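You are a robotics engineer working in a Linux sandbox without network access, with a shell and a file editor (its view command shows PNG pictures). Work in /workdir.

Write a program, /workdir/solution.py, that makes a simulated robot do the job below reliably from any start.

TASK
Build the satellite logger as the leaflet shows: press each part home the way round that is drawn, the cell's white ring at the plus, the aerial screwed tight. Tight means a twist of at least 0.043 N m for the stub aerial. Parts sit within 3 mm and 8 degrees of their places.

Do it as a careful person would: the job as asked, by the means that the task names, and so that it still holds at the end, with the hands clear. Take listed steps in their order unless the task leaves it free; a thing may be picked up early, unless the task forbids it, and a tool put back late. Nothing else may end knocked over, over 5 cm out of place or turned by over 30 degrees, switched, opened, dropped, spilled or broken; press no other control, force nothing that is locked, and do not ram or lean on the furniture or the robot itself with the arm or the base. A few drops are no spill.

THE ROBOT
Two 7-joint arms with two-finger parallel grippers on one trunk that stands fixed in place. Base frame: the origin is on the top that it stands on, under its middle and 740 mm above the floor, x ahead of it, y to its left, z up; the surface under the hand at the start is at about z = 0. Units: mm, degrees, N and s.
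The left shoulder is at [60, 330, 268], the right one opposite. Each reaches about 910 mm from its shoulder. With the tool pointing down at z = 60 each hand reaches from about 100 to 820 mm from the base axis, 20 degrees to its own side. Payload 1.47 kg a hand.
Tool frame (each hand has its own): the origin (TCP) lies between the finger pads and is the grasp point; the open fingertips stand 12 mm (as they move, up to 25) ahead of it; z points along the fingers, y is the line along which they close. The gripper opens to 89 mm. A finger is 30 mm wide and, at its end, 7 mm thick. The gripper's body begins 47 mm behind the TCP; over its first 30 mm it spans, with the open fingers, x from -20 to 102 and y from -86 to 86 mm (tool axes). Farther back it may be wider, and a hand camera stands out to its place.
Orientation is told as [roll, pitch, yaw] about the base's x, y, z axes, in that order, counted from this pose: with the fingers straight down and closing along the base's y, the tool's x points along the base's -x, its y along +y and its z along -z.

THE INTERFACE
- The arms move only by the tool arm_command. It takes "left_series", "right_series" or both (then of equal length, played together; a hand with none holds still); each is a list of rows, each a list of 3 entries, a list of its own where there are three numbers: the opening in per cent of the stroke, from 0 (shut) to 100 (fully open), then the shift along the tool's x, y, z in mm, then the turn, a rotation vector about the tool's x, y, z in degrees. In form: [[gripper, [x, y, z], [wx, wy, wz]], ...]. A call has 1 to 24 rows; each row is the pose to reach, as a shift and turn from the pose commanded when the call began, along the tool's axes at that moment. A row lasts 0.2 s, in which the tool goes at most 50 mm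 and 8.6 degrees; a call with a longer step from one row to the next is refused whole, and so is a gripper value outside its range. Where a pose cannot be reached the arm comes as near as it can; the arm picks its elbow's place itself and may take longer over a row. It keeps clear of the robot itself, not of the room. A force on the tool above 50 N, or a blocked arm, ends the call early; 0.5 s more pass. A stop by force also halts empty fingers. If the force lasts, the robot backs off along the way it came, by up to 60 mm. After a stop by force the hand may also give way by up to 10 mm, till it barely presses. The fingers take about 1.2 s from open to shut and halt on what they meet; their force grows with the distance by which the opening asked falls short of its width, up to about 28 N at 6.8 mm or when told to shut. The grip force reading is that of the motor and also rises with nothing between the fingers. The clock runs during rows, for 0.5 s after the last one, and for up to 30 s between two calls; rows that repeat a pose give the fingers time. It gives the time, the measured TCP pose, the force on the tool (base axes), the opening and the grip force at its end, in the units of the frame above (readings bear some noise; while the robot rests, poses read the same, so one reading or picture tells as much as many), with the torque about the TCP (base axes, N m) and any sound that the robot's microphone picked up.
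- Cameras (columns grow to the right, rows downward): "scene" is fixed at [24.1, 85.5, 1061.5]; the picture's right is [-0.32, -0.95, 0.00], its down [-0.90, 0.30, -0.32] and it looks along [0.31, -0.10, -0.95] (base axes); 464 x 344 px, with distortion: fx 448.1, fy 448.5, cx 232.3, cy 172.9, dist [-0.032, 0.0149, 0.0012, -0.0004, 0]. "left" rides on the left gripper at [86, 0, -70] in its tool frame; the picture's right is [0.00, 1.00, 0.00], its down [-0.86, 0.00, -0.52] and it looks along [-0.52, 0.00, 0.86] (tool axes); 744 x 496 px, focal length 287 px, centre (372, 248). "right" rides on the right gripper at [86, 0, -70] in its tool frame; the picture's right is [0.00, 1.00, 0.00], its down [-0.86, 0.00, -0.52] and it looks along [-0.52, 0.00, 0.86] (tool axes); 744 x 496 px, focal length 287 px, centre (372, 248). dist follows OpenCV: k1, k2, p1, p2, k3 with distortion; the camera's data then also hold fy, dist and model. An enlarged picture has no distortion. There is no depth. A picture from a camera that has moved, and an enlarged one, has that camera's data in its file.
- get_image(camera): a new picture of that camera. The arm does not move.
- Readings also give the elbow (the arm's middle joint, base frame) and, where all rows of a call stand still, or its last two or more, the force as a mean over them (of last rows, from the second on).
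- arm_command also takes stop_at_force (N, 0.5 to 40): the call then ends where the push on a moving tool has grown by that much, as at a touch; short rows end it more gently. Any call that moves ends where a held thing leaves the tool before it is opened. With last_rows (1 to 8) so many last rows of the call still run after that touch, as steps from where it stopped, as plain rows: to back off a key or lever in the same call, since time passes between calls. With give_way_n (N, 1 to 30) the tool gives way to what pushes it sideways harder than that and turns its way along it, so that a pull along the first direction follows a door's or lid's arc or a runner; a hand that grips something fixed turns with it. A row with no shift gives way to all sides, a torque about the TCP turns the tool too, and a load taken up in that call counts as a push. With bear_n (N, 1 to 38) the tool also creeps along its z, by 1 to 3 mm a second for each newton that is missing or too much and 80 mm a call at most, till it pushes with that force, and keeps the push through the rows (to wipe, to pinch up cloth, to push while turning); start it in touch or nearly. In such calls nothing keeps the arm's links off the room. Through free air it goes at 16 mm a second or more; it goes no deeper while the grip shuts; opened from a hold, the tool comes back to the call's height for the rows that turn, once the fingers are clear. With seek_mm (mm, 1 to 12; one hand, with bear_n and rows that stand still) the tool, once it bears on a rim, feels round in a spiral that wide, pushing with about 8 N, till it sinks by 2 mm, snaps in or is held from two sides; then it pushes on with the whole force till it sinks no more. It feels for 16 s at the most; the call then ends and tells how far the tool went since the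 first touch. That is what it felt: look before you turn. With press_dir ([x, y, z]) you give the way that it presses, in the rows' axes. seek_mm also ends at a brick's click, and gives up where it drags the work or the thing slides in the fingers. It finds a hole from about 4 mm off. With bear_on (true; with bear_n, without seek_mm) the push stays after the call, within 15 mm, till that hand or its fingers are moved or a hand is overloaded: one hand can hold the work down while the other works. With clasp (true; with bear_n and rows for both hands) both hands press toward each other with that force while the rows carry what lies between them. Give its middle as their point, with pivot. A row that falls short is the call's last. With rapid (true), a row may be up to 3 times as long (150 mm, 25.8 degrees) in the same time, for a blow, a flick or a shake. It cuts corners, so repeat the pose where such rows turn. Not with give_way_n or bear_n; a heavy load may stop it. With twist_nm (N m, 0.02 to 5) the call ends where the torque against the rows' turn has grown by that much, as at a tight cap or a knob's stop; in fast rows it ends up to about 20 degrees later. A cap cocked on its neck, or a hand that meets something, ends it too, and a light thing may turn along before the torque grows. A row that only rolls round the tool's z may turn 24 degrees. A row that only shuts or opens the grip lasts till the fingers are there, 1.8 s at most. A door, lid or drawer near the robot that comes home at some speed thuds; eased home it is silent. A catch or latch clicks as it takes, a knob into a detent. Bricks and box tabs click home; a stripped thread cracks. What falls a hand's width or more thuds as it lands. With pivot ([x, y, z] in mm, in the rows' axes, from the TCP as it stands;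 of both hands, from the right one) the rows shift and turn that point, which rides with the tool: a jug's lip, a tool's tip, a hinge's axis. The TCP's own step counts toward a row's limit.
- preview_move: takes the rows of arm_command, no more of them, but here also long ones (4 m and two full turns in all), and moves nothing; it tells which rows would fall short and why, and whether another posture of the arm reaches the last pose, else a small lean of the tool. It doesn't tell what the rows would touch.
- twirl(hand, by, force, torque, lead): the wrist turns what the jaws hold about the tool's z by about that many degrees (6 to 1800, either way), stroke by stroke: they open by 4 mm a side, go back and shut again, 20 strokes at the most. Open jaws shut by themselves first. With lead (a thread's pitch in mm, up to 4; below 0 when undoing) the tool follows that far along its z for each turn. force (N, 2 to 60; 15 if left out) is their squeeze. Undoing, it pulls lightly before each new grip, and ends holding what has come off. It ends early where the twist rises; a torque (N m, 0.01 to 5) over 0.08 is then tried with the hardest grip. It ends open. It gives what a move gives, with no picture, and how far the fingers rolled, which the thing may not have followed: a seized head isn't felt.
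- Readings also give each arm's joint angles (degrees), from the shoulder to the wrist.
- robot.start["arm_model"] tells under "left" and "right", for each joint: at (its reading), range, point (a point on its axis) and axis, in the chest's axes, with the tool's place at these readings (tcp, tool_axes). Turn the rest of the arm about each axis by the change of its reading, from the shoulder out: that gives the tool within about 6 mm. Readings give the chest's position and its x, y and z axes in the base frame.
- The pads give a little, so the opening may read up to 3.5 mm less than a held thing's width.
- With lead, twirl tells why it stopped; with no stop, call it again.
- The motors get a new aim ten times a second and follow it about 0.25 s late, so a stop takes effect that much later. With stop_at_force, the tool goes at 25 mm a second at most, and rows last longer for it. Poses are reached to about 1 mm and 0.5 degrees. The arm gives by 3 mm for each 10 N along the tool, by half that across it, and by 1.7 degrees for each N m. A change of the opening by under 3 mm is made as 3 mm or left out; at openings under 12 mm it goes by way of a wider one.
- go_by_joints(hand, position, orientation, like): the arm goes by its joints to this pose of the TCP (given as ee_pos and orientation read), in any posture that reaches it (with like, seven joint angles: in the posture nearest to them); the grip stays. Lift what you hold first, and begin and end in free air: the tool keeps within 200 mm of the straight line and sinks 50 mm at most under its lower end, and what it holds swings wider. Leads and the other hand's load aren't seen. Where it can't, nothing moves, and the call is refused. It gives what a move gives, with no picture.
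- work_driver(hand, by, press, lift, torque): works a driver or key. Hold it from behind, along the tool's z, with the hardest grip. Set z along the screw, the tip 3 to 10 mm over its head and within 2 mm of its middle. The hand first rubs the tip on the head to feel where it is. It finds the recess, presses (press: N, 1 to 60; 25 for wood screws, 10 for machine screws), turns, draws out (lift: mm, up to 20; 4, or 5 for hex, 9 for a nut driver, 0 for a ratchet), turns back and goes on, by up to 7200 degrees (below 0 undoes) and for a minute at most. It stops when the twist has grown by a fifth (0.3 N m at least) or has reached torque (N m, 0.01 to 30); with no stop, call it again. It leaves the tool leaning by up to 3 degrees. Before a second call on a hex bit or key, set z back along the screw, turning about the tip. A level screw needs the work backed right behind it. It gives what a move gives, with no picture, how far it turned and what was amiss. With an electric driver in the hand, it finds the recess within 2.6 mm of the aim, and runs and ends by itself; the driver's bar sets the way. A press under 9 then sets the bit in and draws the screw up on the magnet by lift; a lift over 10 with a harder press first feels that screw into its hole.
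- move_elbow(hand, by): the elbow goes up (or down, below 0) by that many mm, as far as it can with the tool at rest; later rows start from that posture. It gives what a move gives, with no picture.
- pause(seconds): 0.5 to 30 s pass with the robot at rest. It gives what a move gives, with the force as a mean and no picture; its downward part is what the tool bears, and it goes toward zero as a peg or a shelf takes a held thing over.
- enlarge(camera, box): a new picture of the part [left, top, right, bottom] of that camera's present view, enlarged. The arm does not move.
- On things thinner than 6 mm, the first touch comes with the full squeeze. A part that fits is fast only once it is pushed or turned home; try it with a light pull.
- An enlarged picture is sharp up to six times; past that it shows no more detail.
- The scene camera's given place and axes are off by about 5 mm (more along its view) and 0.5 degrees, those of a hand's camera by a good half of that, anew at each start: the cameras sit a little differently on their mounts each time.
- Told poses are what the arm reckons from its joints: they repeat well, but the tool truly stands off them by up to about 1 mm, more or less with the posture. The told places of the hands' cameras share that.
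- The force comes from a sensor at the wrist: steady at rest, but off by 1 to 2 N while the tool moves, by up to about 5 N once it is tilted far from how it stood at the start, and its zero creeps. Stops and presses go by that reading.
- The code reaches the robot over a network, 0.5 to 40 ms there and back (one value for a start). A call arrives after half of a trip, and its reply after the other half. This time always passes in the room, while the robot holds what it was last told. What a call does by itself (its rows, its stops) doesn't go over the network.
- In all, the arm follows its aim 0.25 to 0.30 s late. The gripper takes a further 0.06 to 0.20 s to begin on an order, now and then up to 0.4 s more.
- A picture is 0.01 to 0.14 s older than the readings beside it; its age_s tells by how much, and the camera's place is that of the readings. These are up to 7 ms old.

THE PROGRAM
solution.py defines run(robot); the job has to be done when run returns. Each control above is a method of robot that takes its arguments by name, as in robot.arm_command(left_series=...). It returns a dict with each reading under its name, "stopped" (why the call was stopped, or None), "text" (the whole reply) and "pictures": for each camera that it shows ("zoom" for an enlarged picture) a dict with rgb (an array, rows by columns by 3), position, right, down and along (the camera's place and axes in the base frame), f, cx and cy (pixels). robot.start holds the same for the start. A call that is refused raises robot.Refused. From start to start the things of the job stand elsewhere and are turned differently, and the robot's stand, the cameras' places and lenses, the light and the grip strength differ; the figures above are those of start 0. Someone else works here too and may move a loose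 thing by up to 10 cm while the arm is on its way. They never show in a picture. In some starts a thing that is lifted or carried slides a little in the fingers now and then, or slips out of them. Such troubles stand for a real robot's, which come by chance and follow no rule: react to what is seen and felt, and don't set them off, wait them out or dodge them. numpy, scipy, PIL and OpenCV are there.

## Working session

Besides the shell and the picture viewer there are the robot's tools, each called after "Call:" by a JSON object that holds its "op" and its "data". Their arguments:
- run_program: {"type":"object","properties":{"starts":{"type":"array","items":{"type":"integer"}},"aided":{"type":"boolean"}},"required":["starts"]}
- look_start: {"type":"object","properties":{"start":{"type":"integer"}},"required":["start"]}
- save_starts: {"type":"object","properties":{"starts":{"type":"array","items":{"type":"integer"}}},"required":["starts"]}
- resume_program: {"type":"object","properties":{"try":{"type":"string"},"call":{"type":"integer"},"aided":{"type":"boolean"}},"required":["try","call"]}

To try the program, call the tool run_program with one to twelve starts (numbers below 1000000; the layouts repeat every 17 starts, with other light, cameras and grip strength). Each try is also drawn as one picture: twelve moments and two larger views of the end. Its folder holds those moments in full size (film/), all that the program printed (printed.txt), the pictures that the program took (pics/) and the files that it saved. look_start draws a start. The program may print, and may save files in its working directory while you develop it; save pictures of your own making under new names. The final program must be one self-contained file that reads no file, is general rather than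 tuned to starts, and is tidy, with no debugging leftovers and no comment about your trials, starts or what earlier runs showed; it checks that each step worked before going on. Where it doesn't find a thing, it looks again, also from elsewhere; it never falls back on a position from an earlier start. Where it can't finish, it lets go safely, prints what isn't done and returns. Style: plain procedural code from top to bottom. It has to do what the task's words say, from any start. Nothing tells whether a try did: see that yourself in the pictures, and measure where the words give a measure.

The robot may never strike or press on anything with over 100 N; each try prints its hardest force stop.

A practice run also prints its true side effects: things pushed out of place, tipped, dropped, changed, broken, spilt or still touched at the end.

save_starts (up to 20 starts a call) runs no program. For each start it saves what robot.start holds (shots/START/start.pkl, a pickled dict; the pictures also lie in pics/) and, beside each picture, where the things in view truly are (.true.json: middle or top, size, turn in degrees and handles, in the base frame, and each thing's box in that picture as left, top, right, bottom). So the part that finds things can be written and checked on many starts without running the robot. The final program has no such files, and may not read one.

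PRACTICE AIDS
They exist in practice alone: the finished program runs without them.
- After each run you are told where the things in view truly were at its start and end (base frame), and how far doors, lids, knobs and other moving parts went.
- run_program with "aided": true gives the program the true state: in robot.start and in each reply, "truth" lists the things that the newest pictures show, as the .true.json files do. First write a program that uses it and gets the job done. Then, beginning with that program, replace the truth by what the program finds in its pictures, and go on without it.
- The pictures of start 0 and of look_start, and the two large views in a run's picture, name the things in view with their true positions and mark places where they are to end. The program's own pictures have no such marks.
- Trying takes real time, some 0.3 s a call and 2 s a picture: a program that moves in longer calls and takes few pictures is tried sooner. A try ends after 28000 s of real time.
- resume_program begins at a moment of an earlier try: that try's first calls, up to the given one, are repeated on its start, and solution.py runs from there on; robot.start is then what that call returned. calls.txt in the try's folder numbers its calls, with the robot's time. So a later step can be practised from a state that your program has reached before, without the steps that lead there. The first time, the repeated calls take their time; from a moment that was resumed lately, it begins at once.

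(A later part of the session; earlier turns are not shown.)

```bash
cd /workdir && cat dev/kin.py dev/vis.py
```

```text
import numpy as np
import cv2
from functools import cache
from itertools import product
from types import SimpleNamespace
from scipy.fft import irfft2, next_fast_len, rfft2
from scipy.ndimage import gaussian_filter
from scipy.optimize import least_squares
from scipy.spatial import ConvexHull
from scipy.spatial.distance import cdist
from scipy.spatial.transform import Rotation

HANDS = ("left", "right")
SIDE = {"left": 1, "right": -1}
W = SimpleNamespace()


def frame(position=(0, 0, 0), rotation=None):
    T = np.eye(4)
    T[:3, 3] = position
    if rotation is not None:
        T[:3, :3] = rotation
    return T


def turn(axis, degrees):
    """Rotation matrix about "x", "y" or "z"."""
    return Rotation.from_euler(axis, degrees, degrees=True).as_matrix()


def apply(T, points):
    return np.asarray(points, float) @ T[:3, :3].T + T[:3, 3]


def shifted(T, shift):
    return frame(T[:3, 3] + shift, T[:3, :3])


def nudge(T, step):
    """T moved in its own axes by three shifts (mm) and a rotation vector (rad)."""
    return T @ frame(step[:3], Rotation.from_rotvec(step[3:]).as_matrix())


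def step_between(A, B):
    D = np.linalg.inv(A) @ B
    return np.r_[D[:3, 3], Rotation.from_matrix(D[:3, :3]).as_rotvec()]


def angle_between(a, b):
    return np.degrees(np.arctan2(np.linalg.norm(np.cross(a, b)), np.dot(a, b)))


UP = np.array([0.0, 0.0, 1.0])
DOWN = np.diag([-1.0, 1.0, -1.0])


def pointing_down(position, yaw):
    return frame(position, turn("z", yaw) @ DOWN)


def call(name, **arguments):
    reply = getattr(W.robot, name)(**arguments)
    W.readings.update(reply)
    W.snapped |= "snap" in reply["text"]
    return reply


def tool(hand):
    angles = W.readings[hand + "_orientation"]
    return frame(W.readings[hand + "_ee_pos"], turn("xyz", angles) @ DOWN)


def joints(hand):
    return np.array(W.readings[hand + "_joint angles"], float)


def forward(hand, q):
    """Tool pose, Jacobian and the joints' places at these joint angles."""
    model = W.robot.start["arm_model"][hand]
    T = frame(W.robot.start["chest position"])
    points, axes = [], []
    for point, axis, change in zip(model["point"], model["axis"], np.radians(q - model["at"])):
        points.append(apply(T, point))
        axes.append(T[:3, :3] @ axis)
        R = cv2.Rodrigues(np.array(axis) / np.linalg.norm(axis) * change)[0]
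        T = T @ frame(point - R @ point, R)
    u, _, vt = np.linalg.svd(np.array(model["tool_axes"]).T)
    T = T @ frame(model["tcp"], u @ vt)
    return T, np.hstack([np.cross(axes, T[:3, 3] - points), axes]).T, np.array(points)


def inverse(hand, T, q):
    """Joint angles for a tool pose with the elbow up, found from q; None if out of reach."""
    q = np.array(q, float)
    scale = np.array([1, 1, 1, 300, 300, 300])
    for _ in range(40):
        now, J, _ = forward(hand, q)
        spin = cv2.Rodrigues(T[:3, :3] @ now[:3, :3].T)[0].ravel()
        error = np.r_[np.r_[T[:3, 3] - now[:3, 3], spin] * scale, -np.radians(q[2]) * 300]
        if np.linalg.norm(error) < 0.5:
            return q
        J = np.vstack([J * scale[:, None], np.eye(7)[2] * 300])
        step = np.degrees(np.linalg.solve(J.T @ J + 100 * np.eye(7), J.T @ error))
        q += step * min(1, 25 / np.abs(step).max())
    return None


def bearing(hand, position):
    return np.degrees(np.arctan2(position[1] - 330 * SIDE[hand], position[0] - 60))


def posture(hand, T):
    """The natural joint angles for a tool pose; None if out of reach."""
    azimuth = bearing(hand, T[:3, 3])
    level = Rotation.align_vectors([[0, 0, -1]], [T[:3, 2]])[0].as_matrix() @ T[:3, 0]
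    wrist = SIDE[hand] * (np.degrees(np.arctan2(level[1], level[0])) - azimuth)
    q = inverse(hand, T, [-SIDE[hand] * azimuth, 0, 0, 120, 0, 60, wrist])
    if q is not None:
        q[6] = (q[6] + 180) % 360 - 180
    return q


# ---------------------------------------------------------------- solid models

def box(colour, x, y, width, depth, low, high, rim=None, sides=4, taper=1.0):
    """An upright box; rim is the colour of its sides where that differs."""
    return SimpleNamespace(colour=colour, rim=rim or colour, sides=sides, taper=taper,
                           middle=np.array([x, y, (low + high) / 2]), half=np.array([width, depth, high - low]) / 2)


def rod(colour, x, y, diameter, low, high, rim=None, taper=1.0):
    return box(colour, x, y, diameter, diameter, low, high, rim, 24, taper)


def corners_of(solid):
    """The lower and the upper corners of a solid."""
    angles = np.arange(solid.sides) * 2 * np.pi / solid.sides
    ring = np.array([[1, -1], [1, 1], [-1, 1], [-1, -1]]) if solid.sides == 4 else np.c_[np.cos(angles), np.sin(angles)]
    return [solid.middle + solid.half * np.c_[ring * scale, np.full(solid.sides, z)] for scale, z in ((1, -1), (solid.taper, 1))]


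def unit(vectors):
    return vectors / (np.linalg.norm(vectors, axis=-1, keepdims=True) + 1e-12)


def spread(length, spacing):
    count = max(1, int(round(length / spacing)))
    return (np.arange(count) + 0.5) / count


def build(solids, spacing):
    """A model: the planes of each solid, and sample points along the edges and on the faces.

    An edge row holds the point, the direction, the normals of both faces and their colour numbers.
    A face row holds the point, the normal, the area and the colour number.
    """
    planes, edges, faces = [], [], []
    for index, solid in enumerate(solids):
        cap, rim, height = 2 * index, 2 * index + 1, 2 * solid.half[2]
        lower, upper = corners_of(solid)
        normals = unit(np.cross(np.roll(lower, -1, axis=0) - lower, upper - lower))
        planes.append((np.vstack([normals, UP, -UP]), np.r_[(normals * lower).sum(1), upper[0, 2], -lower[0, 2]] - 0.01))
        for k, normal in enumerate(normals):
            following = (k + 1) % solid.sides
            for ring, out in ((upper, UP), (lower, -UP)):
                run = ring[following] - ring[k]
                edges += [np.r_[ring[k] + t * run, unit(run), normal, out, rim, cap] for t in spread(np.linalg.norm(run), spacing)]
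            if height > 1:
                rise, length = upper[k] - lower[k], np.linalg.norm(run)
                edges += [np.r_[lower[k] + t * rise, unit(rise), normal, normals[k - 1], rim, rim] for t in spread(height, spacing)]
                spots = [lower[k] + t * rise + s * run * (1 + t * (solid.taper - 1))
                         for s in spread(length, 2 * spacing) for t in spread(height, 2 * spacing)]
                faces += [np.r_[spot, normal, length * height / len(spots), rim] for spot in spots]
        xs, ys = (2 * spread(2 * half, 2 * spacing) - 1 for half in solid.half[:2])
        for scale, z in ((1, -1), (solid.taper, 1)):
            area = 4 * solid.half[0] * solid.half[1] * scale ** 2 / len(xs) / len(ys)
            faces += [np.r_[solid.middle + solid.half * (x * scale, y * scale, z), z * UP, area, cap]
                      for x in xs for y in ys if solid.sides == 4 or np.hypot(x, y) < 1]
    corners = np.vstack([ring for solid in solids for ring in corners_of(solid)])
    model = SimpleNamespace(solids=solids, planes=planes, edges=np.array(edges), faces=np.array(faces),
                            colours=np.array([(solid.colour, solid.rim) for solid in solids]).ravel(),
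                            hull=corners[ConvexHull(corners).vertices])
    model.faces = model.faces[~hidden(model, model.faces[:, :3], model.faces[:, :3] + 0.3 * model.faces[:, 3:6])]
    return model


def hidden(model, points, eye):
    """Which of the points a solid of the model hides from the eye."""
    result = np.zeros(len(points), bool)
    for normal, offset in model.planes:
        rate = (eye - points) @ normal.T
        rate[np.abs(rate) < 1e-9] = 1e-9
        t = (offset - points @ normal.T) / rate
        enter = np.where(rate < 0, t, 0).max(1).clip(0)
        result |= np.where(rate > 0, t, 1).min(1).clip(None, 1) > enter
    return result


# ---------------------------------------------------------------- pictures

def project(view, points):
    """Array positions (column, row) and depths of points in the base frame."""
    local = (points - view.pose[:3, 3]) @ view.pose[:3, :3]
    depth = np.maximum(local[..., 2], 1e-3)
    return view.f * local[..., :2] / depth[..., None] + view.centre, depth


def inside(view, pixels, margin=0):
    rows, columns = view.rgb.shape[:2]
    return (pixels >= margin).all(-1) & (pixels[..., 0] <= columns - 1 - margin) & (pixels[..., 1] <= rows - 1 - margin)


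def sample(image, pixels, mode=cv2.INTER_LINEAR):
    return cv2.remap(image, pixels.astype(np.float32), None, mode, borderMode=cv2.BORDER_REPLICATE)


def blocked(view, points, blockers):
    """Which of the points other things (pairs of model and pose) hide in the view."""
    result = np.zeros(len(points), bool)
    for model, T in blockers:
        back = np.linalg.inv(T)
        result |= hidden(model, apply(back, points), apply(back, view.pose[:3, 3]))
    return result


def edge_offsets(model, T, view, reach, blockers):
    """How far the picture's edges lie from the outlines of the model's colours, in mm across the view."""
    eye = apply(np.linalg.inv(T), view.pose[:3, 3])
    edges = model.edges
    first, second = (((eye - edges[:, :3]) * edges[:, k:k + 3]).sum(1) > 0 for k in (6, 9))
    colours = model.colours[edges[:, 12:14].astype(int)]
    pixels, depth = project(view, apply(T, edges[:, :3]))
    keep = (first != second) | (first & (colours[:, 0] != colours[:, 1]))
    keep &= inside(view, pixels, 3 + reach * view.f / np.median(depth))
    keep[keep] = ~hidden(model, edges[keep, :3], eye) & ~blocked(view, apply(T, edges[keep, :3]), view.blockers + blockers)
    if not keep.any():
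        return None
    edges, second, colours = edges[keep], second[keep], np.where(second, colours[:, 1], colours[:, 0])[keep]
    normals = unit(np.cross(edges[:, 3:6], eye - edges[:, :3]))
    outward = (normals * np.where(second[:, None], edges[:, 6:9], edges[:, 9:12])).sum(1)
    normals = (normals * np.sign(outward)[:, None]) @ T[:3, :3].T
    points, steps = apply(T, edges[:, :3]), np.linspace(-1.25, 1.25, 31) * reach
    lines = points[:, None] + steps[:, None] * normals[:, None]
    pixels = project(view, lines)[0]
    way = unit(pixels[:, -1:] - pixels[:, :1])
    slope = sample(view.slopes[0], pixels) * way[..., :1] + sample(view.slopes[1], pixels) * way[..., 1:]
    strength, fitting = np.sqrt((slope ** 2).mean(2)), np.ones(lines.shape[:2])
    for colour in set(colours):
        rows, aside = colours == colour, 0.6 * normals[colours == colour, None]
        if colour in SHADE:
            strength[rows] = (-SHADE[colour] * slope[rows].mean(2)).clip(0)
        else:
            fitting[rows] += (lookup(view, colour, lines[rows] - aside) - lookup(view, colour, lines[rows] + aside)).clip(-0.7)
    left, peak, right = strength[:, :-2], strength[:, 1:-1], strength[:, 2:]
    merit = np.sqrt(peak) * ((peak > left) & (peak >= right)) * (fitting * np.exp(-(steps / reach) ** 2))[:, 1:-1]
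    rows, best = np.arange(len(edges)), merit.argmax(1)
    left, peak, right = left[rows, best], peak[rows, best], right[rows, best]
    fine = (right - left) / np.maximum(2 * (2 * peak - left - right), 1e-6)
    offsets = steps[1:-1][best] + fine.clip(-0.5, 0.5) * (steps[1] - steps[0])
    weights = (merit.max(1) > 0) * peak ** 2 / (peak ** 2 + 9)
    return SimpleNamespace(edges=edges, points=points, normals=normals, offsets=offsets, weights=weights)


def moved(T, step, axes):
    """T shifted, and turned about its own origin, along the given axes."""
    return frame(T[:3, 3] + axes @ step[:3], Rotation.from_rotvec(axes @ step[3:6]).as_matrix() @ T[:3, :3])


def refine(model, T, views, reaches, freedom=(20, 20, 20, 30, 30, 30), axes=np.eye(3), blockers=(), prior=None):
    """Pose at which the model's outlines lie on the edges in the views, and the share of them that do.

    freedom is how far (mm, degrees) the pose is expected to differ from the prior along the axes.
    All outlines may also swell or shrink a little together, and each of several views may shift
    a little by itself, as the arm's readings do.
    """
    prior = T if prior is None else prior
    stiffness = 1 / np.r_[freedom[:3], np.radians(freedom[3:]), 0.06, [0.3 if len(views) > 1 else 1e-3] * 3 * len(views)] ** 2
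    drift, share = np.zeros((len(views), 3)), 0.0
    for reach in reaches:
        blocks, offsets, weights = [], [], []
        for k, view in enumerate(views):
            found = edge_offsets(model, shifted(T, drift[k]), view, reach, list(blockers))
            if found:
                block = np.zeros((len(found.offsets), len(stiffness)))
                block[:, :3] = found.normals @ axes
                block[:, 3:6] = np.cross(found.points - T[:3, 3], found.normals) @ axes
                block[:, 6] = 1
                block[:, 7 + 3 * k:10 + 3 * k] = found.normals
                blocks.append(block)
                offsets.append(found.offsets)
                weights.append(found.weights)
        if not blocks:
            return T, 0.0
        J, offsets, weights = np.vstack(blocks), np.concatenate(offsets), np.concatenate(weights)
        spin = Rotation.from_matrix(T[:3, :3] @ prior[:3, :3].T).as_rotvec()
        so_far = np.r_[(T[:3, 3] - prior[:3, 3]) @ axes, spin @ axes, 0, drift.ravel()]
        step = np.zeros(len(stiffness))
        for width in (0.7, 0.5, 0.35, 0.25, 0.25):
            w = weights / (1 + ((offsets - J @ step) / (width * reach)) ** 2) ** 2 / max(0.4, reach / 2) ** 2
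            step = np.linalg.solve((J.T * w) @ J + np.diag(stiffness), (J.T * w) @ offsets - stiffness * so_far)
        T, drift = moved(T, step, axes), drift + step[7:].reshape(-1, 3)
        share = float(np.mean(weights * (np.abs(offsets - J @ step) < 0.4 * reach)))
    return T, share


SHADE = {"white": 1, "silk": 1, "black": -1, "slate": -1}
PALETTE = {"mat": (125, 145, 158), "table": (175, 171, 160), "navy": (8, 26, 48), "cloth": (35, 85, 135),
           "green": (35, 125, 55), "teal": (35, 122, 84), "red": (150, 18, 4), "purple": (90, 22, 122),
           "blue": (12, 72, 145), "yellow": (140, 110, 4), "gold": (210, 170, 40), "brown": (62, 52, 36),
           "black": (24, 19, 13), "olive": (85, 75, 30), "grey": (55, 48, 42), "slate": (80, 77, 74),
           "metal": (200, 196, 188), "cream": (215, 205, 185), "white": (200, 195, 180)}


def colour_tables():
    """For each colour, how much (-1 to 1) a pixel value speaks for it: over the table, over either, over the mat."""
    density = {}
    for name, rgb in PALETTE.items():
        matt = name in ("mat", "table")
        shade, glare = np.meshgrid(np.linspace(0.3, 1.5, 49), np.r_[0, np.geomspace(0.002, 0.02 if matt else 0.35, 30)])
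        weight = (np.exp(-((shade - 1.05) / 0.36) ** 2) + 0.04 if matt else np.exp(-((shade - 0.95) / 0.45) ** 2)) * np.where(glare == 0, 25, 1)
        pixels = 255 * ((shade[..., None] * rgb / 255) ** 2.2 + glare[..., None]).clip(0, 0.999) ** (1 / 2.2)
        counts = np.histogramdd(pixels.reshape(-1, 3), 43, [(0, 258)] * 3, weights=weight.ravel())[0]
        density[name] = gaussian_filter(counts / counts.sum(), 0.9 if matt else 1.3).ravel()
    for name in ("teal", "brown", "blue"):
        density[name] = 0.65 * density[name] + 0.25 * density["metal"] + 0.05 * (density["gold"] + density["black"])
    density["olive"] = 0.8 * density["olive"] + 0.1 * (density["table"] + density["black"])
    density["glass"] = 0.6 * density["black"] + 0.2 * (density["grey"] + density["metal"])
    density["slate"] += density["black"]
    anything = 1 / 43 ** 3
    floor = np.array([share * density["mat"] + (1 - share) * density["table"] for share in (0.02, 0.5, 0.98)])
    tables = {"floor": np.tanh(np.log((floor + 0.01 * anything) / (2 * anything + 0.5 * density["black"])))}
    for name, own in density.items():
        rest = 0.15 * anything + sum(0.08 * density[other] for other in ("black", "navy", "cloth") if other != name)
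        rest = rest + (floor if name != "mat" else 0 * floor + density["table"] + anything)
        tables[name] = (own - rest) / (own + rest)
    tables["mirror"] = -0.5 * tables["black"].clip(0)
    return {name: table.astype(np.float32).ravel() for name, table in tables.items()}


TABLES = colour_tables()


def white_balance(images):
    """Gains that bring the table and the mat in these images to their colours; under any cast the mat is bluer by a fixed step."""
    pixels = np.vstack([image[::6, ::6].reshape(-1, 3) for image in images]).astype(float)
    pixels = pixels[(pixels.min(1) > 50) & (pixels.max(1) < 250)]
    blueness = np.log(pixels[:, 2] / pixels[:, 0])
    groups = ([np.abs(blueness - level - step) < 0.05 for step in (0, 0.32)] for level in np.arange(-0.9, 0.7, 0.01))
    table, mat = max(groups, key=lambda pair: pair[0].sum() * pair[1].sum())
    ratio = np.vstack([PALETTE["table"] / pixels[table], PALETTE["mat"] / pixels[mat]])
    return np.median(ratio / ratio[:, 1:2], axis=0) * np.median(ratio[:, 1])


def make_view(picture, correction=np.eye(4), gain=1.0, mat=None, blockers=()):
    """A picture with its camera's corrected pose, its gradients and the colour bin of each pixel."""
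    axes = np.c_[picture["right"], picture["down"], picture["along"]]
    told = frame(picture["position"], Rotation.from_matrix(axes).as_matrix())
    smooth = cv2.GaussianBlur(picture["rgb"].astype(np.float32), (0, 0), 0.9)
    view = SimpleNamespace(rgb=picture["rgb"], f=picture["f"], centre=np.array([picture["cx"], picture["cy"]]) - 0.5,
                           told=told, pose=told @ correction, blockers=list(blockers), maps={},
                           slopes=[cv2.Sobel(smooth, -1, dx, 1 - dx, scale=1 / 8) for dx in (1, 0)])
    ground = 1
    if mat is not None:
        rows, columns = np.indices(smooth.shape[:2])
        rays = np.dstack([columns - view.centre[0], rows - view.centre[1], 0 * rows + view.f]) @ view.pose[:3, :3].T
        spots = view.pose[:3, 3] + rays * (view.pose[2, 3] - MAT_TOP / 2) / np.maximum(-rays[..., 2:], 1)
        ground = np.digitize(within_mat(mat, spots), (-6, 6))
    view.balanced = (smooth * gain).clip(0, 255).astype(np.uint8)
    view.bins = (view.balanced // 6 @ np.array([43 * 43, 43, 1]) + ground * 43 ** 3).astype(np.int32)
    return view


def within_mat(mat, points):
    """How far (mm) the points lie inside the mat's outline."""
    return (np.array(MAT_SIZE) / 2 - np.abs(apply(np.linalg.inv(mat), points)[..., :2])).min(-1)


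def likeness(view, colour):
    """Image of how much each pixel speaks for the colour."""
    if colour not in view.maps:
        view.maps[colour] = TABLES[colour][view.bins]
    return view.maps[colour]


def lookup(view, colour, points):
    """The likeness at the places of a 2-D array of points; 0 outside the picture."""
    pixels = project(view, points)[0].clip(-9, 2000).astype(np.float32)
    return cv2.remap(likeness(view, colour), pixels, None, cv2.INTER_LINEAR)


# ---------------------------------------------------------------- finding a model's pose

def visible_faces(model, T, view):
    """For each colour, the model's face points that the view shows and the areas that they cover in it."""
    eye = apply(np.linalg.inv(T), view.pose[:3, 3])
    faces = model.faces[model.faces[:, 3:6] @ eye > 0]
    faces = faces[~hidden(model, faces[:, :3], eye) & ~blocked(view, apply(T, faces[:, :3]), view.blockers)]
    colours = model.colours[faces[:, 7].astype(int)]
    areas = faces[:, 6] * (faces[:, 3:6] @ eye) / np.linalg.norm(eye)
    return [(colour, faces[colours == colour], areas[colours == colour]) for colour in sorted(set(colours) & set(TABLES))]


def agreement(model, poses, views):
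    """For each of some poses near the first, the area (mm2) of the model whose colours the views confirm."""
    poses, score = np.array(poses), np.zeros(len(poses))
    for view in views:
        sight = unit(np.einsum("kji,kj->ki", poses[:, :3, :3], view.pose[:3, 3] - poses[:, :3, 3]))
        for colour, faces, _ in visible_faces(model, poses[0], view):
            points = faces[:, :3] @ poses[:, :3, :3].transpose(0, 2, 1) + poses[:, None, :3, 3]
            score += (lookup(view, colour, points) * (sight @ faces[:, 3:6].T).clip(0)) @ faces[:, 6]
    return score / len(views)


def search(model, views, place, rotations, lifts, cell, radius):
    """For each rotation, the best pose of the model standing within radius of a place; the best come first."""
    size = next_fast_len(int(2 * (radius + np.ptp(model.hull, axis=0).max() * 0.7) / cell), real=True)
    plane = place[2] + np.mean(lifts) + np.ptp(model.hull[:, 2]) / 2
    steps = ((np.arange(3 * size) - 1) / 3 - size // 2) * cell
    grid = np.dstack(np.broadcast_arrays(place[0] + steps[:, None], place[1] + steps[None], plane))
    spectra = [{colour: rfft2(cv2.resize(lookup(view, colour, grid), (size, size), interpolation=cv2.INTER_AREA))
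                for colour in set(model.colours) & set(TABLES)} for view in views]
    waves = np.dstack(np.meshgrid(np.fft.fftfreq(size), np.fft.rfftfreq(size), indexing="ij"))
    rays = np.array([(place[0], place[1], plane) - view.pose[:3, 3] for view in views])
    parallax = np.array([[np.exp(-2j * np.pi * waves @ ray[:2] / ray[2] * lift / cell) for ray in rays] for lift in lifts])
    shifts = (np.arange(size) - size // 2) * cell
    outside = np.hypot(shifts[:, None], shifts[None]) > radius
    found = []
    for R in rotations:
        hull = model.hull @ R.T
        T = frame(place - np.r_[hull[:, :2].mean(0), hull[:, 2].min()], R)
        products = np.zeros(parallax.shape[1:], complex)
        for product, view, spectrum in zip(products, views, spectra):
            eye = view.pose[:3, 3]
            for colour, faces, areas in visible_faces(model, T, view):
                ray = apply(T, faces[:, :3]) - eye
                cells = np.round((eye[:2] + ray[:, :2] * (plane - eye[2]) / ray[:, 2:] - place[:2]) / cell).astype(int) % size
                product += spectrum[colour] * rfft2(np.bincount(cells @ [size, 1], areas, size * size).reshape(size, size)).conj()
        scores = np.where(outside, -np.inf, irfft2((parallax * products).sum(1), (size, size)))
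        k, i, j = np.unravel_index(scores.argmax(), scores.shape)
        found.append((scores.max() / len(views), shifted(T, [shifts[i], shifts[j], lifts[k]])))
    return sorted(found, key=lambda entry: -entry[0])


def polish(model, T, views, scatter, rounds=6):
    """The pose near T whose colours agree best, by rounds of random trials; scatter is in mm and degrees."""
    random, scatter = np.random.default_rng(0), np.r_[scatter[:3], np.radians(scatter[3:])]
    for _ in range(rounds):
        steps = random.normal(size=(120, 6)) * scatter
        steps[0] = 0
        poses = np.tile(T, (len(steps), 1, 1))
        poses[:, :3, :3] = Rotation.from_rotvec(steps[:, 3:]).as_matrix() @ T[:3, :3]
        poses[:, :3, 3] += steps[:, :3]
        best = steps[np.argsort(-agreement(model, poses, views))[:12]]
        T, scatter = moved(T, best.mean(0), np.eye(3)), 0.3 * scatter + 0.7 * np.sqrt((best ** 2).mean(0))
    return T
```

```bash
cd /workdir && cat dev/models.py dev/world.py dev/mot.py
```

```text
# ---------------------------------------------------------------- the kit

MAT_SIZE = (280, 780)
MAT_TOP = 8.0
BOARD_TOP = 31.5
SOCKET_TOP = 9.1
# module: its place on the carrier, the size of its circuit board and the size of its socket
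MODULES = {"receiver": (-30, 23, 28, 34, 23.8, 9.4), "controller": (-82, 25, 21, 52, 9.4, 44.2),
           "radio": (66, 7, 22, 32, 9.4, 26.4), "sensor": (20, 13, 17.8, 22, 16.2, 9.4),
           "display": (-22, -39, 35.3, 33.4, 28.9, 9.4), "memory": (-82, -43, 24, 30, 21.3, 9.4),
           "charger": (82, -45, 19.7, 24.3, 18.7, 9.4), "encoder": (32, -41, 22, 30, 9.4, 21.3)}


def carrier_solids():
    solids = [box("navy", 0, 0, 250, 158, -1.6, -0.03, "olive")]
    for x, y, width, depth, socket_width, socket_depth in MODULES.values():
        width, depth = np.ceil([width, depth]) + 1.7
        solids.append(box("white", x, y, socket_width, socket_depth, 0, SOCKET_TOP))
        for s in (-0.5, 0.5):
            solids += [box("silk", x + s * width, y, 0.7, depth, -0.03, 0.03), box("silk", x, y + s * depth, width, 0.7, -0.03, 0.03)]
    solids += [box("green", x, 65, 19.5, 12.7, 0, SOCKET_TOP) for x in (-112, -66)]
    solids += [box("gold", 104, 21, 9.8, 9.8, 0, 7), rod("gold", 104, 21, 6.4, 7, 13.5), box("grey", 42, 59, 72.6, 25, 0, 2.5)]
    for s in (-1, 1):
        solids.append(box("grey", 42 + 35.4 * s, 59, 1.8, 25, 2.5, 19))
        solids += [box("grey", 42 + 26.2 * s, 59 + y, 16.6, 1.5, 2.5, 14.7) for y in (-11.7, 11.7)]
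    return solids


def module_solids(name, colour, fittings, thickness=1.6):
    _, _, width, depth, socket_width, socket_depth = MODULES[name]
    return [box(colour, 0, 0, width, depth, 0, thickness, colour if colour == "cream" else "olive"),
            box("black", 0, 0, socket_width - 4.2, socket_depth - 4.2, -8.3, 0)] + fittings


def part_solids():
    return {
        "terminal": [box("green", 0, 0, 16.9, 12.8, 0, 12.9), box("green", 0, 0, 15.1, 8, -7.5, 0),
                     *[rod("metal", x, 1.55, 3.9, 12.9, 13) for x in (-5.1, 0, 5.1)],
                     *[box("slate", x, -6.45, 3.3, 0.1, 2.85, 7.7) for x in (-5.1, 0, 5.1)]],
        "cell": [rod("purple", 0, 0, 18.4, -32.2, 24.5), rod("cream", 0, 0, 18.4, 24.5, 31.8)],
        "receiver": module_solids("receiver", "cream", [box("cream", 0, 2, 22, 22, 4, 8, "black", taper=0.82)]),
        "controller": module_solids("controller", "teal", [
            box("metal", 0, 24.1, 8.2, 6.7, 1.1, 4), rod("black", 0, -1.7, 7, 1.1, 2)], 1.1),
        "radio": module_solids("radio", "red", [box("metal", 0, 4.5, 16, 18, 1.6, 4.5, "red")]),
        "sensor": module_solids("sensor", "brown", [
            box("gold", 7.6, 5.2, 2.4, 10, 1.6, 1.7), box("gold", -7.6, -4.6, 2.4, 10, 1.6, 1.7),
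            box("gold", 3.2, 7.7, 3.4, 3.4, 1.6, 1.7), box("gold", -3.4, 9.3, 3, 1.5, 1.6, 1.7),
            box("gold", -3, -4.3, 1.5, 3, 1.6, 1.7)]),
        "display": module_solids("display", "blue", [
            box("glass", 0, -0.6, 34.2, 23.5, 0.9, 2.7), box("olive", 0.3, -14, 12.5, 3.4, 0.9, 1.5)], 0.9),
        "memory": module_solids("memory", "purple", [
            box("metal", 0, 5, 15, 15, 1.6, 3.6, "purple"), box("black", 0, -7, 6, 3.5, 1.6, 2.8),
            box("black", 0, 13.7, 11, 2.4, 1.6, 2.8)]),
        "charger": module_solids("charger", "teal", [
            box("metal", 0, -9.2, 6.6, 5.7, 1.6, 4.2), box("black", 4.3, 4.7, 3.6, 5, 1.6, 3)]),
        "encoder": module_solids("encoder", "yellow", [
            box("metal", 0, 0, 12, 13, 1.6, 7.6), rod("metal", 0, 0, 9.5, 7.6, 11), rod("metal", 0, 0, 6, 11, 23),
            box("black", 0, 10.5, 13, 4.8, 1.6, 5.5)]),
        "knob": [rod("mirror", 0, 0, 15.5, 0, 15.9), rod("slate", 0, 0, 13.6, 15.9, 16)],
        "aerial": [rod("gold", 0, 0, 12.4, 0, 9.2), rod("black", 0, 0, 12.2, 9.2, 28), rod("black", 0, 0, 12, 27, 52.5, taper=0.66)]}


def gripper_solids(opening):
    """The pads, the backs of the fingers, and then the rest of the hand, in the tool's frame."""
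    tip, gap = fingertip(opening), opening / 2
    return ([box("black", 0, s * (gap + 3.5), 31, 7, tip - 39, tip) for s in (-1, 1)]
            + [box("black", 0, s * (gap + 10), 16, 6, tip - 39, tip - 6) for s in (-1, 1)]
            + [box("black", 0, s * (gap + 19), 32, 30, -60, tip - 35) for s in (-1, 1)]
            + [box("black", 4, 0, 54, max(110, opening + 104), -82, -36), box("black", -8, 0, 104, 110, -150, -80),
               box("black", 92, 0, 40, 34, -110, -78), box("black", 94, 0, 22, 34, -78, -64)])


def fingertip(opening):
    """How far the fingertips stand ahead of the TCP."""
    return np.sqrt(55 ** 2 - (opening / 2 - 8.9) ** 2) - 29.4


MAT = build([box("mat", 0, 0, *MAT_SIZE, 0, MAT_TOP)], 5)
CARRIER = build(carrier_solids(), 1.2)
CARRIER_ROUGH = build([solid for solid in carrier_solids() if solid.colour != "silk"], 2.5)
CARRIER_FITTINGS = build(CARRIER_ROUGH.solids[1:], 20)
CARRIER_FOOT = build([box("black", 0, 0, 266, 172, -BOARD_TOP, -8)], 20)


def make_part(name, solids, held_by=0):
    """A part's model; it is gripped by one of its solids."""
    part = build(solids, 0.7)
    part.name, part.rough, part.grip, part.round = name, build(solids, 1.2), solids[held_by], solids[0].sides > 4
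    part.size = np.ptp(part.hull, axis=0).max()
    part.middle = np.average([solid.middle for solid in solids], axis=0, weights=[solid.half.prod() for solid in solids])
    return part


PARTS = {name: make_part(name, solids, int(name == "aerial")) for name, solids in part_solids().items()}
CUP = build([rod("black", 0, 0, 26.3, 0, 7.3)], 5)
AERIAL_IN_CUP = make_part("aerial", PARTS["aerial"].solids + CUP.solids)
# The leaflet's steps: the part, its seat on the carrier, and how far it goes in from its first touch.
STEPS = ([("terminal", frame([x, 65, 9.8]), 7) for x in (-112, -66)]
         + [("cell", frame([42, 59, 12], turn("y", 90)), 10)]
         + [(name, frame([*MODULES[name][:2], 10.6]), 6.8) for name in MODULES]
         + [("knob", frame([*MODULES["encoder"][:2], 22.2]), 9.5), ("aerial", frame([104, 21, 7]), 7.5)])


# ---------------------------------------------------------------- the workplace as height maps of 1 mm cells

CORNER = np.array([-250, -950])
CELLS = (1050, 1900)
GRID = np.dstack([*(np.indices(CELLS) + CORNER[:, None, None]), np.zeros(CELLS)]).astype(np.float32)


def cells(points):
    index = (points[..., :2] - CORNER + 0.5).astype(int)
    return index[..., 0].clip(0, CELLS[0] - 1), index[..., 1].clip(0, CELLS[1] - 1)


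def window(place, radius):
    """The cells of a square round a place."""
    low, high = cells(np.asarray(place) - radius), cells(np.asarray(place) + radius)
    return np.s_[low[0]:high[0], low[1]:high[1]]


def grown(image, radius):
    return cv2.dilate(image, cv2.getStructuringElement(cv2.MORPH_ELLIPSE, (2 * radius + 1,) * 2))


def filled(shape, pixels):
    """Mask of the convex outline round some array positions (column, row)."""
    outline = cv2.convexHull(np.round(pixels.clip(-9999, 9999) * 16).astype(np.int32))
    return cv2.fillConvexPoly(np.zeros(shape, np.uint8), outline, 1, shift=4)


def footprint(points, margin):
    """A window of cells, and the mask in it of the outline round the points."""
    area = window(points.mean(0), np.ptp(points[:, :2], axis=0).max() + margin)
    mask = filled(GRID[area].shape[:2], (points - GRID[area][0, 0])[:, 1::-1])
    return area, grown(mask, margin) > 0


def stamp(heights, model, T, margin=0):
    for solid in model.solids:
        corners = apply(T, np.vstack(corners_of(solid)))
        area, mask = footprint(corners, margin)
        heights[area] = np.maximum(heights[area], mask * corners[:, 2].max())


def map_fixed_things():
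    """Heights of the mat, the leaflet, the walls, the shelf, the robot's feet and the carrier with what sits on it."""
    ahead, aside, _ = np.moveaxis(apply(np.linalg.inv(W.mat), GRID), -1, 0)
    W.floor = MAT_TOP * (within_mat(W.mat, GRID) > 0)
    behind, along, _ = np.moveaxis(apply(np.linalg.inv(W.leaflet), GRID), -1, 0)
    heights = np.maximum(W.floor, (behind * 1.37).clip(0, 265) * (np.abs(along) < 235))
    heights[(aside < -670) | (ahead > 390) | ((aside > 565) & (ahead > 45))] = 700
    for x, y, radius, height in ROBOT_FEET:
        heights = np.maximum(heights, height * (np.hypot(GRID[..., 0] - x, GRID[..., 1] - y) < radius))
    W.fixed = heights.astype(np.float32)
    if W.carrier is not None:
        stamp(W.fixed, CARRIER_FOOT, W.carrier, 1)
        area, mask = footprint(apply(W.carrier, CARRIER_FOOT.hull), 1)
        W.floor[area][mask] = BOARD_TOP
        for part, T in [(CARRIER, np.eye(4))] + W.seated:
            stamp(W.fixed, part, W.carrier @ T)


ROBOT_FEET = [(60, 330, 66, 16), (60, 330, 50, 200), (60, -330, 66, 16), (60, -330, 50, 200), (0, 0, 60, 700)]


def from_above(view, image, area, height):
    """What an image of the view shows on a level plane, cell by cell; 0 where it shows nothing."""
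    camera = np.array([[view.f, 0, view.centre[0]], [0, view.f, view.centre[1]], [0, 0, 1]]) @ view.pose[:3, :3].T
    homography = camera @ np.c_[[0, 1, 0], [1, 0, 0], GRID[area][0, 0] + height * UP - view.pose[:3, 3]]
    return cv2.warpPerspective(image, homography, GRID[area].shape[1::-1], flags=cv2.INTER_LINEAR | cv2.WARP_INVERSE_MAP)


def silhouette(model, T, view, margin):
    """Mask of the model in the view, grown by a margin (mm)."""
    mask = np.zeros(view.rgb.shape[:2], np.uint8)
    for solid in model.solids:
        mask |= filled(mask.shape, project(view, apply(T, np.vstack(corners_of(solid))))[0])
    return grown(mask, int(margin * view.f / max(project(view, T[:3, 3])[1], 50))) > 0


def map_loose_things(views, area, levels, ignored=()):
    """Heights of what stands about: space is taken where no view sees the floor through it."""
    images = []
    for view in views:
        image = np.where(likeness(view, "floor") > 0, -50, 1).astype(np.float32)
        for model, T in view.blockers + [(CARRIER_ROUGH, W.carrier), (CARRIER_FOOT, W.carrier), *ignored]:
            image[silhouette(model, T, view, 1.5)] = 0
        images.append(image)
    taken = np.ones(GRID[area].shape[:2], np.uint8)
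    heights = np.zeros(taken.shape, np.float32)
    for level, following in zip(levels, levels[1:]):
        votes = sum(from_above(view, image, area, level) for view, image in zip(views, images))
        solid = cv2.morphologyEx((votes > 1.5).astype(np.uint8), cv2.MORPH_OPEN, np.ones((3, 3)))
        solid &= grown(taken, int(following - level)) | (level <= 2 * MAT_TOP)
        heights[solid > 0], taken = following, solid
    W.loose[area] = heights * (W.fixed[area] <= MAT_TOP)


# ---------------------------------------------------------------- room for the hand and the arm

CRUISE = 130.0
ARM_RADII = np.array([112, 85, 65, 60, 60, 60, 60, 60])
AROUND = np.array([[0, 0, -1]] + [[np.cos(a), np.sin(a), -0.3] for a in np.arange(8) * np.pi / 4])


class Trouble(Exception):
    """A step went wrong in a way that a new attempt may mend."""


class Lost(Exception):
    """The job cannot be finished."""


@cache
def gripper(opening):
    """A model of the fingers, with points on their tips and all over the hand."""
    solids = gripper_solids(opening)
    fingers, body = build(solids[:6], 50), build(solids[4:], 8)
    near = build(solids[:4], 2.5).edges[:, :3]
    fingers.tips = near[near[:, 2] > fingertip(opening) - 12]
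    fingers.points = np.vstack([near, body.edges[:, :3], body.faces[:, :3]])
    return fingers


def crowding(points):
    """Cost of where each set of points lies: infinite in fixed things, high in loose ones."""
    index = cells(points)
    room = (points[..., 2] - W.fixed[index]).min(-1)
    sunk = (W.loose[index] - points[..., 2]).clip(0, 8)
    return np.where(room < 0.6, np.inf, np.exp(-room.clip(0) / 0.8)) + 0.08 * sunk.max(-1) + 0.006 * sunk.sum(-1)


def limbs(hand, q):
    """The middles of balls that cover the arm from the elbow to the hand, and from its foot to the elbow."""
    T, _, places = forward(hand, q)
    return (np.vstack([np.linspace(places[3], places[4], 5), np.linspace(places[6], apply(T, [0, 0, -110]), 3)]),
            np.vstack([np.linspace(places[0] * [1, 1, 0], places[0], 8), np.linspace(places[0], places[2], 6)]), T)


def other(hand):
    return HANDS[hand == "left"]


def arm_cost(hand, q):
    """Cost of the arm's nearness to the other one; infinite where it touches that, itself or a fixed thing."""
    outer, inner, T = limbs(hand, q)
    others_outer, others_inner, _ = W.parked[other(hand)]
    points, inner = outer[:, None] + ARM_RADII[:, None, None] * AROUND, np.vstack([inner, others_inner])
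    apart = min(cdist(np.vstack([outer, T[:3, 3]]), others_outer).min() - 190, cdist(outer, others_inner).min() - 110)
    room = (cdist(apply(T, gripper(40).points[::5]), inner) - np.where(inner[:, 2] > 200, 95, 55)).min()
    off_trunk = np.hypot(outer[:, 0], outer[:, 1]).min() - 128
    if min(apart, room, off_trunk) < 0 or (points[..., 2] < W.fixed[cells(points)]).any():
        return np.inf
    return 3 * np.exp(-apart / 30) + 1.5 * np.exp(-room / 15) + 3 * np.exp(-off_trunk / 15)


def strain(hand, T):
    """Cost of the arm's posture at a tool pose; infinite where it is out of reach or touches something."""
    q = posture(hand, T)
    if q is None:
        return np.inf
    ranges = np.array(W.robot.start["arm_model"][hand]["range"])
    margins = np.r_[q - ranges[:, 0], ranges[:, 1] - q, q[3] - 25, abs(q[5]) - 5]
    if margins.min() < 4:
        return np.inf
    cost = np.exp(-margins / 7).sum() + (q[4] / 170) ** 2 + (max(q[1], 0) / 70) ** 2
    return cost + arm_cost(hand, q) + likeness_cost(T, W.barred[hand], 60, 120)


def likeness_cost(T, poses, reach, lever):
    """Cost of being near poses that have failed; a turn counts by the way that it makes at the lever's end."""
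    return sum(3 * np.exp(-np.linalg.norm(step_between(T, pose) * np.repeat([1, lever], 3)) / reach) for pose in poses)


# ---------------------------------------------------------------- moving

def command(hand, steps, **options):
    rows = [[W.opening[hand] / 0.888, list(step[:3]), list(np.degrees(step[3:]))] for step in steps]
    return call("arm_command", **{hand + "_series": rows}, **options)


def keep_still(hand, rows=2, **options):
    return command(hand, np.zeros((rows, 6)), **options)


def move(hand, T, stride=40.0, **options):
    """Go straight to a tool pose; tells why it stopped, if it did."""
    step = step_between(tool(hand), T)
    count = int(max(np.linalg.norm(step[:3]) / stride, np.degrees(np.linalg.norm(step[3:])) / 7)) + 1
    stopped = command(hand, np.linspace(0, step, count + 1)[1:25], **options)["stopped"]
    return stopped or (move(hand, T, stride, **options) if count > 24 else None)


def shift(hand, by, **options):
    return move(hand, shifted(tool(hand), by), **options)


def settle(hand, T):
    """Go to a tool pose and work off what friction in the joints leaves over."""
    stopped = move(hand, T)
    for _ in range(4):
        error = step_between(tool(hand), T)
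        if stopped or np.linalg.norm(error * [1, 1, 1, 30, 30, 30]) < 0.4:
            break
        stopped = command(hand, [0.6 * error])["stopped"]
    if stopped or np.linalg.norm(tool(hand)[:3, 3] - T[:3, 3]) > 2.5:
        raise Trouble("the hand did not get to its place")


def open_to(hand, opening):
    W.opening[hand] = min(opening, 88.8)
    keep_still(hand)


def width(hand):
    return W.readings[hand + "_width"]


def holds(hand):
    return W.opening[hand] == 0 and width(hand) > 4


def force(hand):
    return np.array(W.readings[hand + "_wrist_force"], float)


def raised(T, height):
    return shifted(T, max(0, height - T[2, 3]) * UP)


def sweep_is_clear(hand, first, last):
    """Whether the hand, with what it may hold, and the arm stay clear on the way between two postures."""
    for q in np.linspace(first, last, int(np.abs(last - first).max() / 6) + 3)[1:-1]:
        points = apply(forward(hand, q)[0], gripper(round(W.opening[hand] or 30)).points) - 25 * UP
        index = cells(points)
        if (points[:, 2] < np.maximum(W.fixed[index], W.loose[index].clip(45))).any() or arm_cost(hand, q) == np.inf:
            return False
    return True


def swing(hand, first, last):
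    """Go by the joints from one posture to another, in halves where the way is long; tells why it stopped."""
    if np.abs(last - first).max() < 110:
        T = forward(hand, last)[0]
        angles = Rotation.from_matrix(T[:3, :3] @ DOWN).as_euler("xyz", degrees=True)
        try:
            return call("go_by_joints", hand=hand, position=list(T[:3, 3]), orientation=list(angles), like=list(last))["stopped"]
        except W.robot.Refused:
            if np.abs(last - first).max() < 20:
                return "refused"
    return swing(hand, first, (first + last) / 2) or swing(hand, (first + last) / 2, last)


def travel(hand, T):
    """Rise, swing over to above a tool pose by the joints, and come down on it."""
    if hand != W.active:
        park(W.active)
        W.active = hand
    W.barred[hand].append(T)
    here, middles = tool(hand), [pointing_down([x, y * SIDE[hand], z], 180) for x, y, z in ((380, 250, 300), (290, 300, 420))]
    routes = [[raised(here, height), raised(T, height)] for height in (CRUISE, 170, 220, 280, 350)]
    routes += [[raised(here, height), middle, raised(T, height)] for middle in middles for height in (200, 280, 350)]
    for route in routes:
        postures = [inverse(hand, route[0], joints(hand))] + [posture(hand, pose) for pose in route[1:]]
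        if all(q is not None for q in postures) and all(sweep_is_clear(hand, a, b) for a, b in zip(postures, postures[1:])):
            break
    else:
        raise Trouble("no clear way for the arm")
    stopped = route[0][2, 3] > here[2, 3] + 5 and move(hand, route[0])
    for first, last in zip(postures, postures[1:]):
        stopped = stopped or swing(hand, first, last)
    if stopped or (route[-1][2, 3] > T[2, 3] + 1 and move(hand, T, stop_at_force=10)):
        raise Trouble("stopped on the way")
    W.barred[hand].pop()


def parking_pose(hand):
    return pointing_down([200, max(480 * SIDE[hand], W.mat[1, 3] - 520), 520], 135 * SIDE[hand])


def park(hand):
    travel(hand, parking_pose(hand))
```

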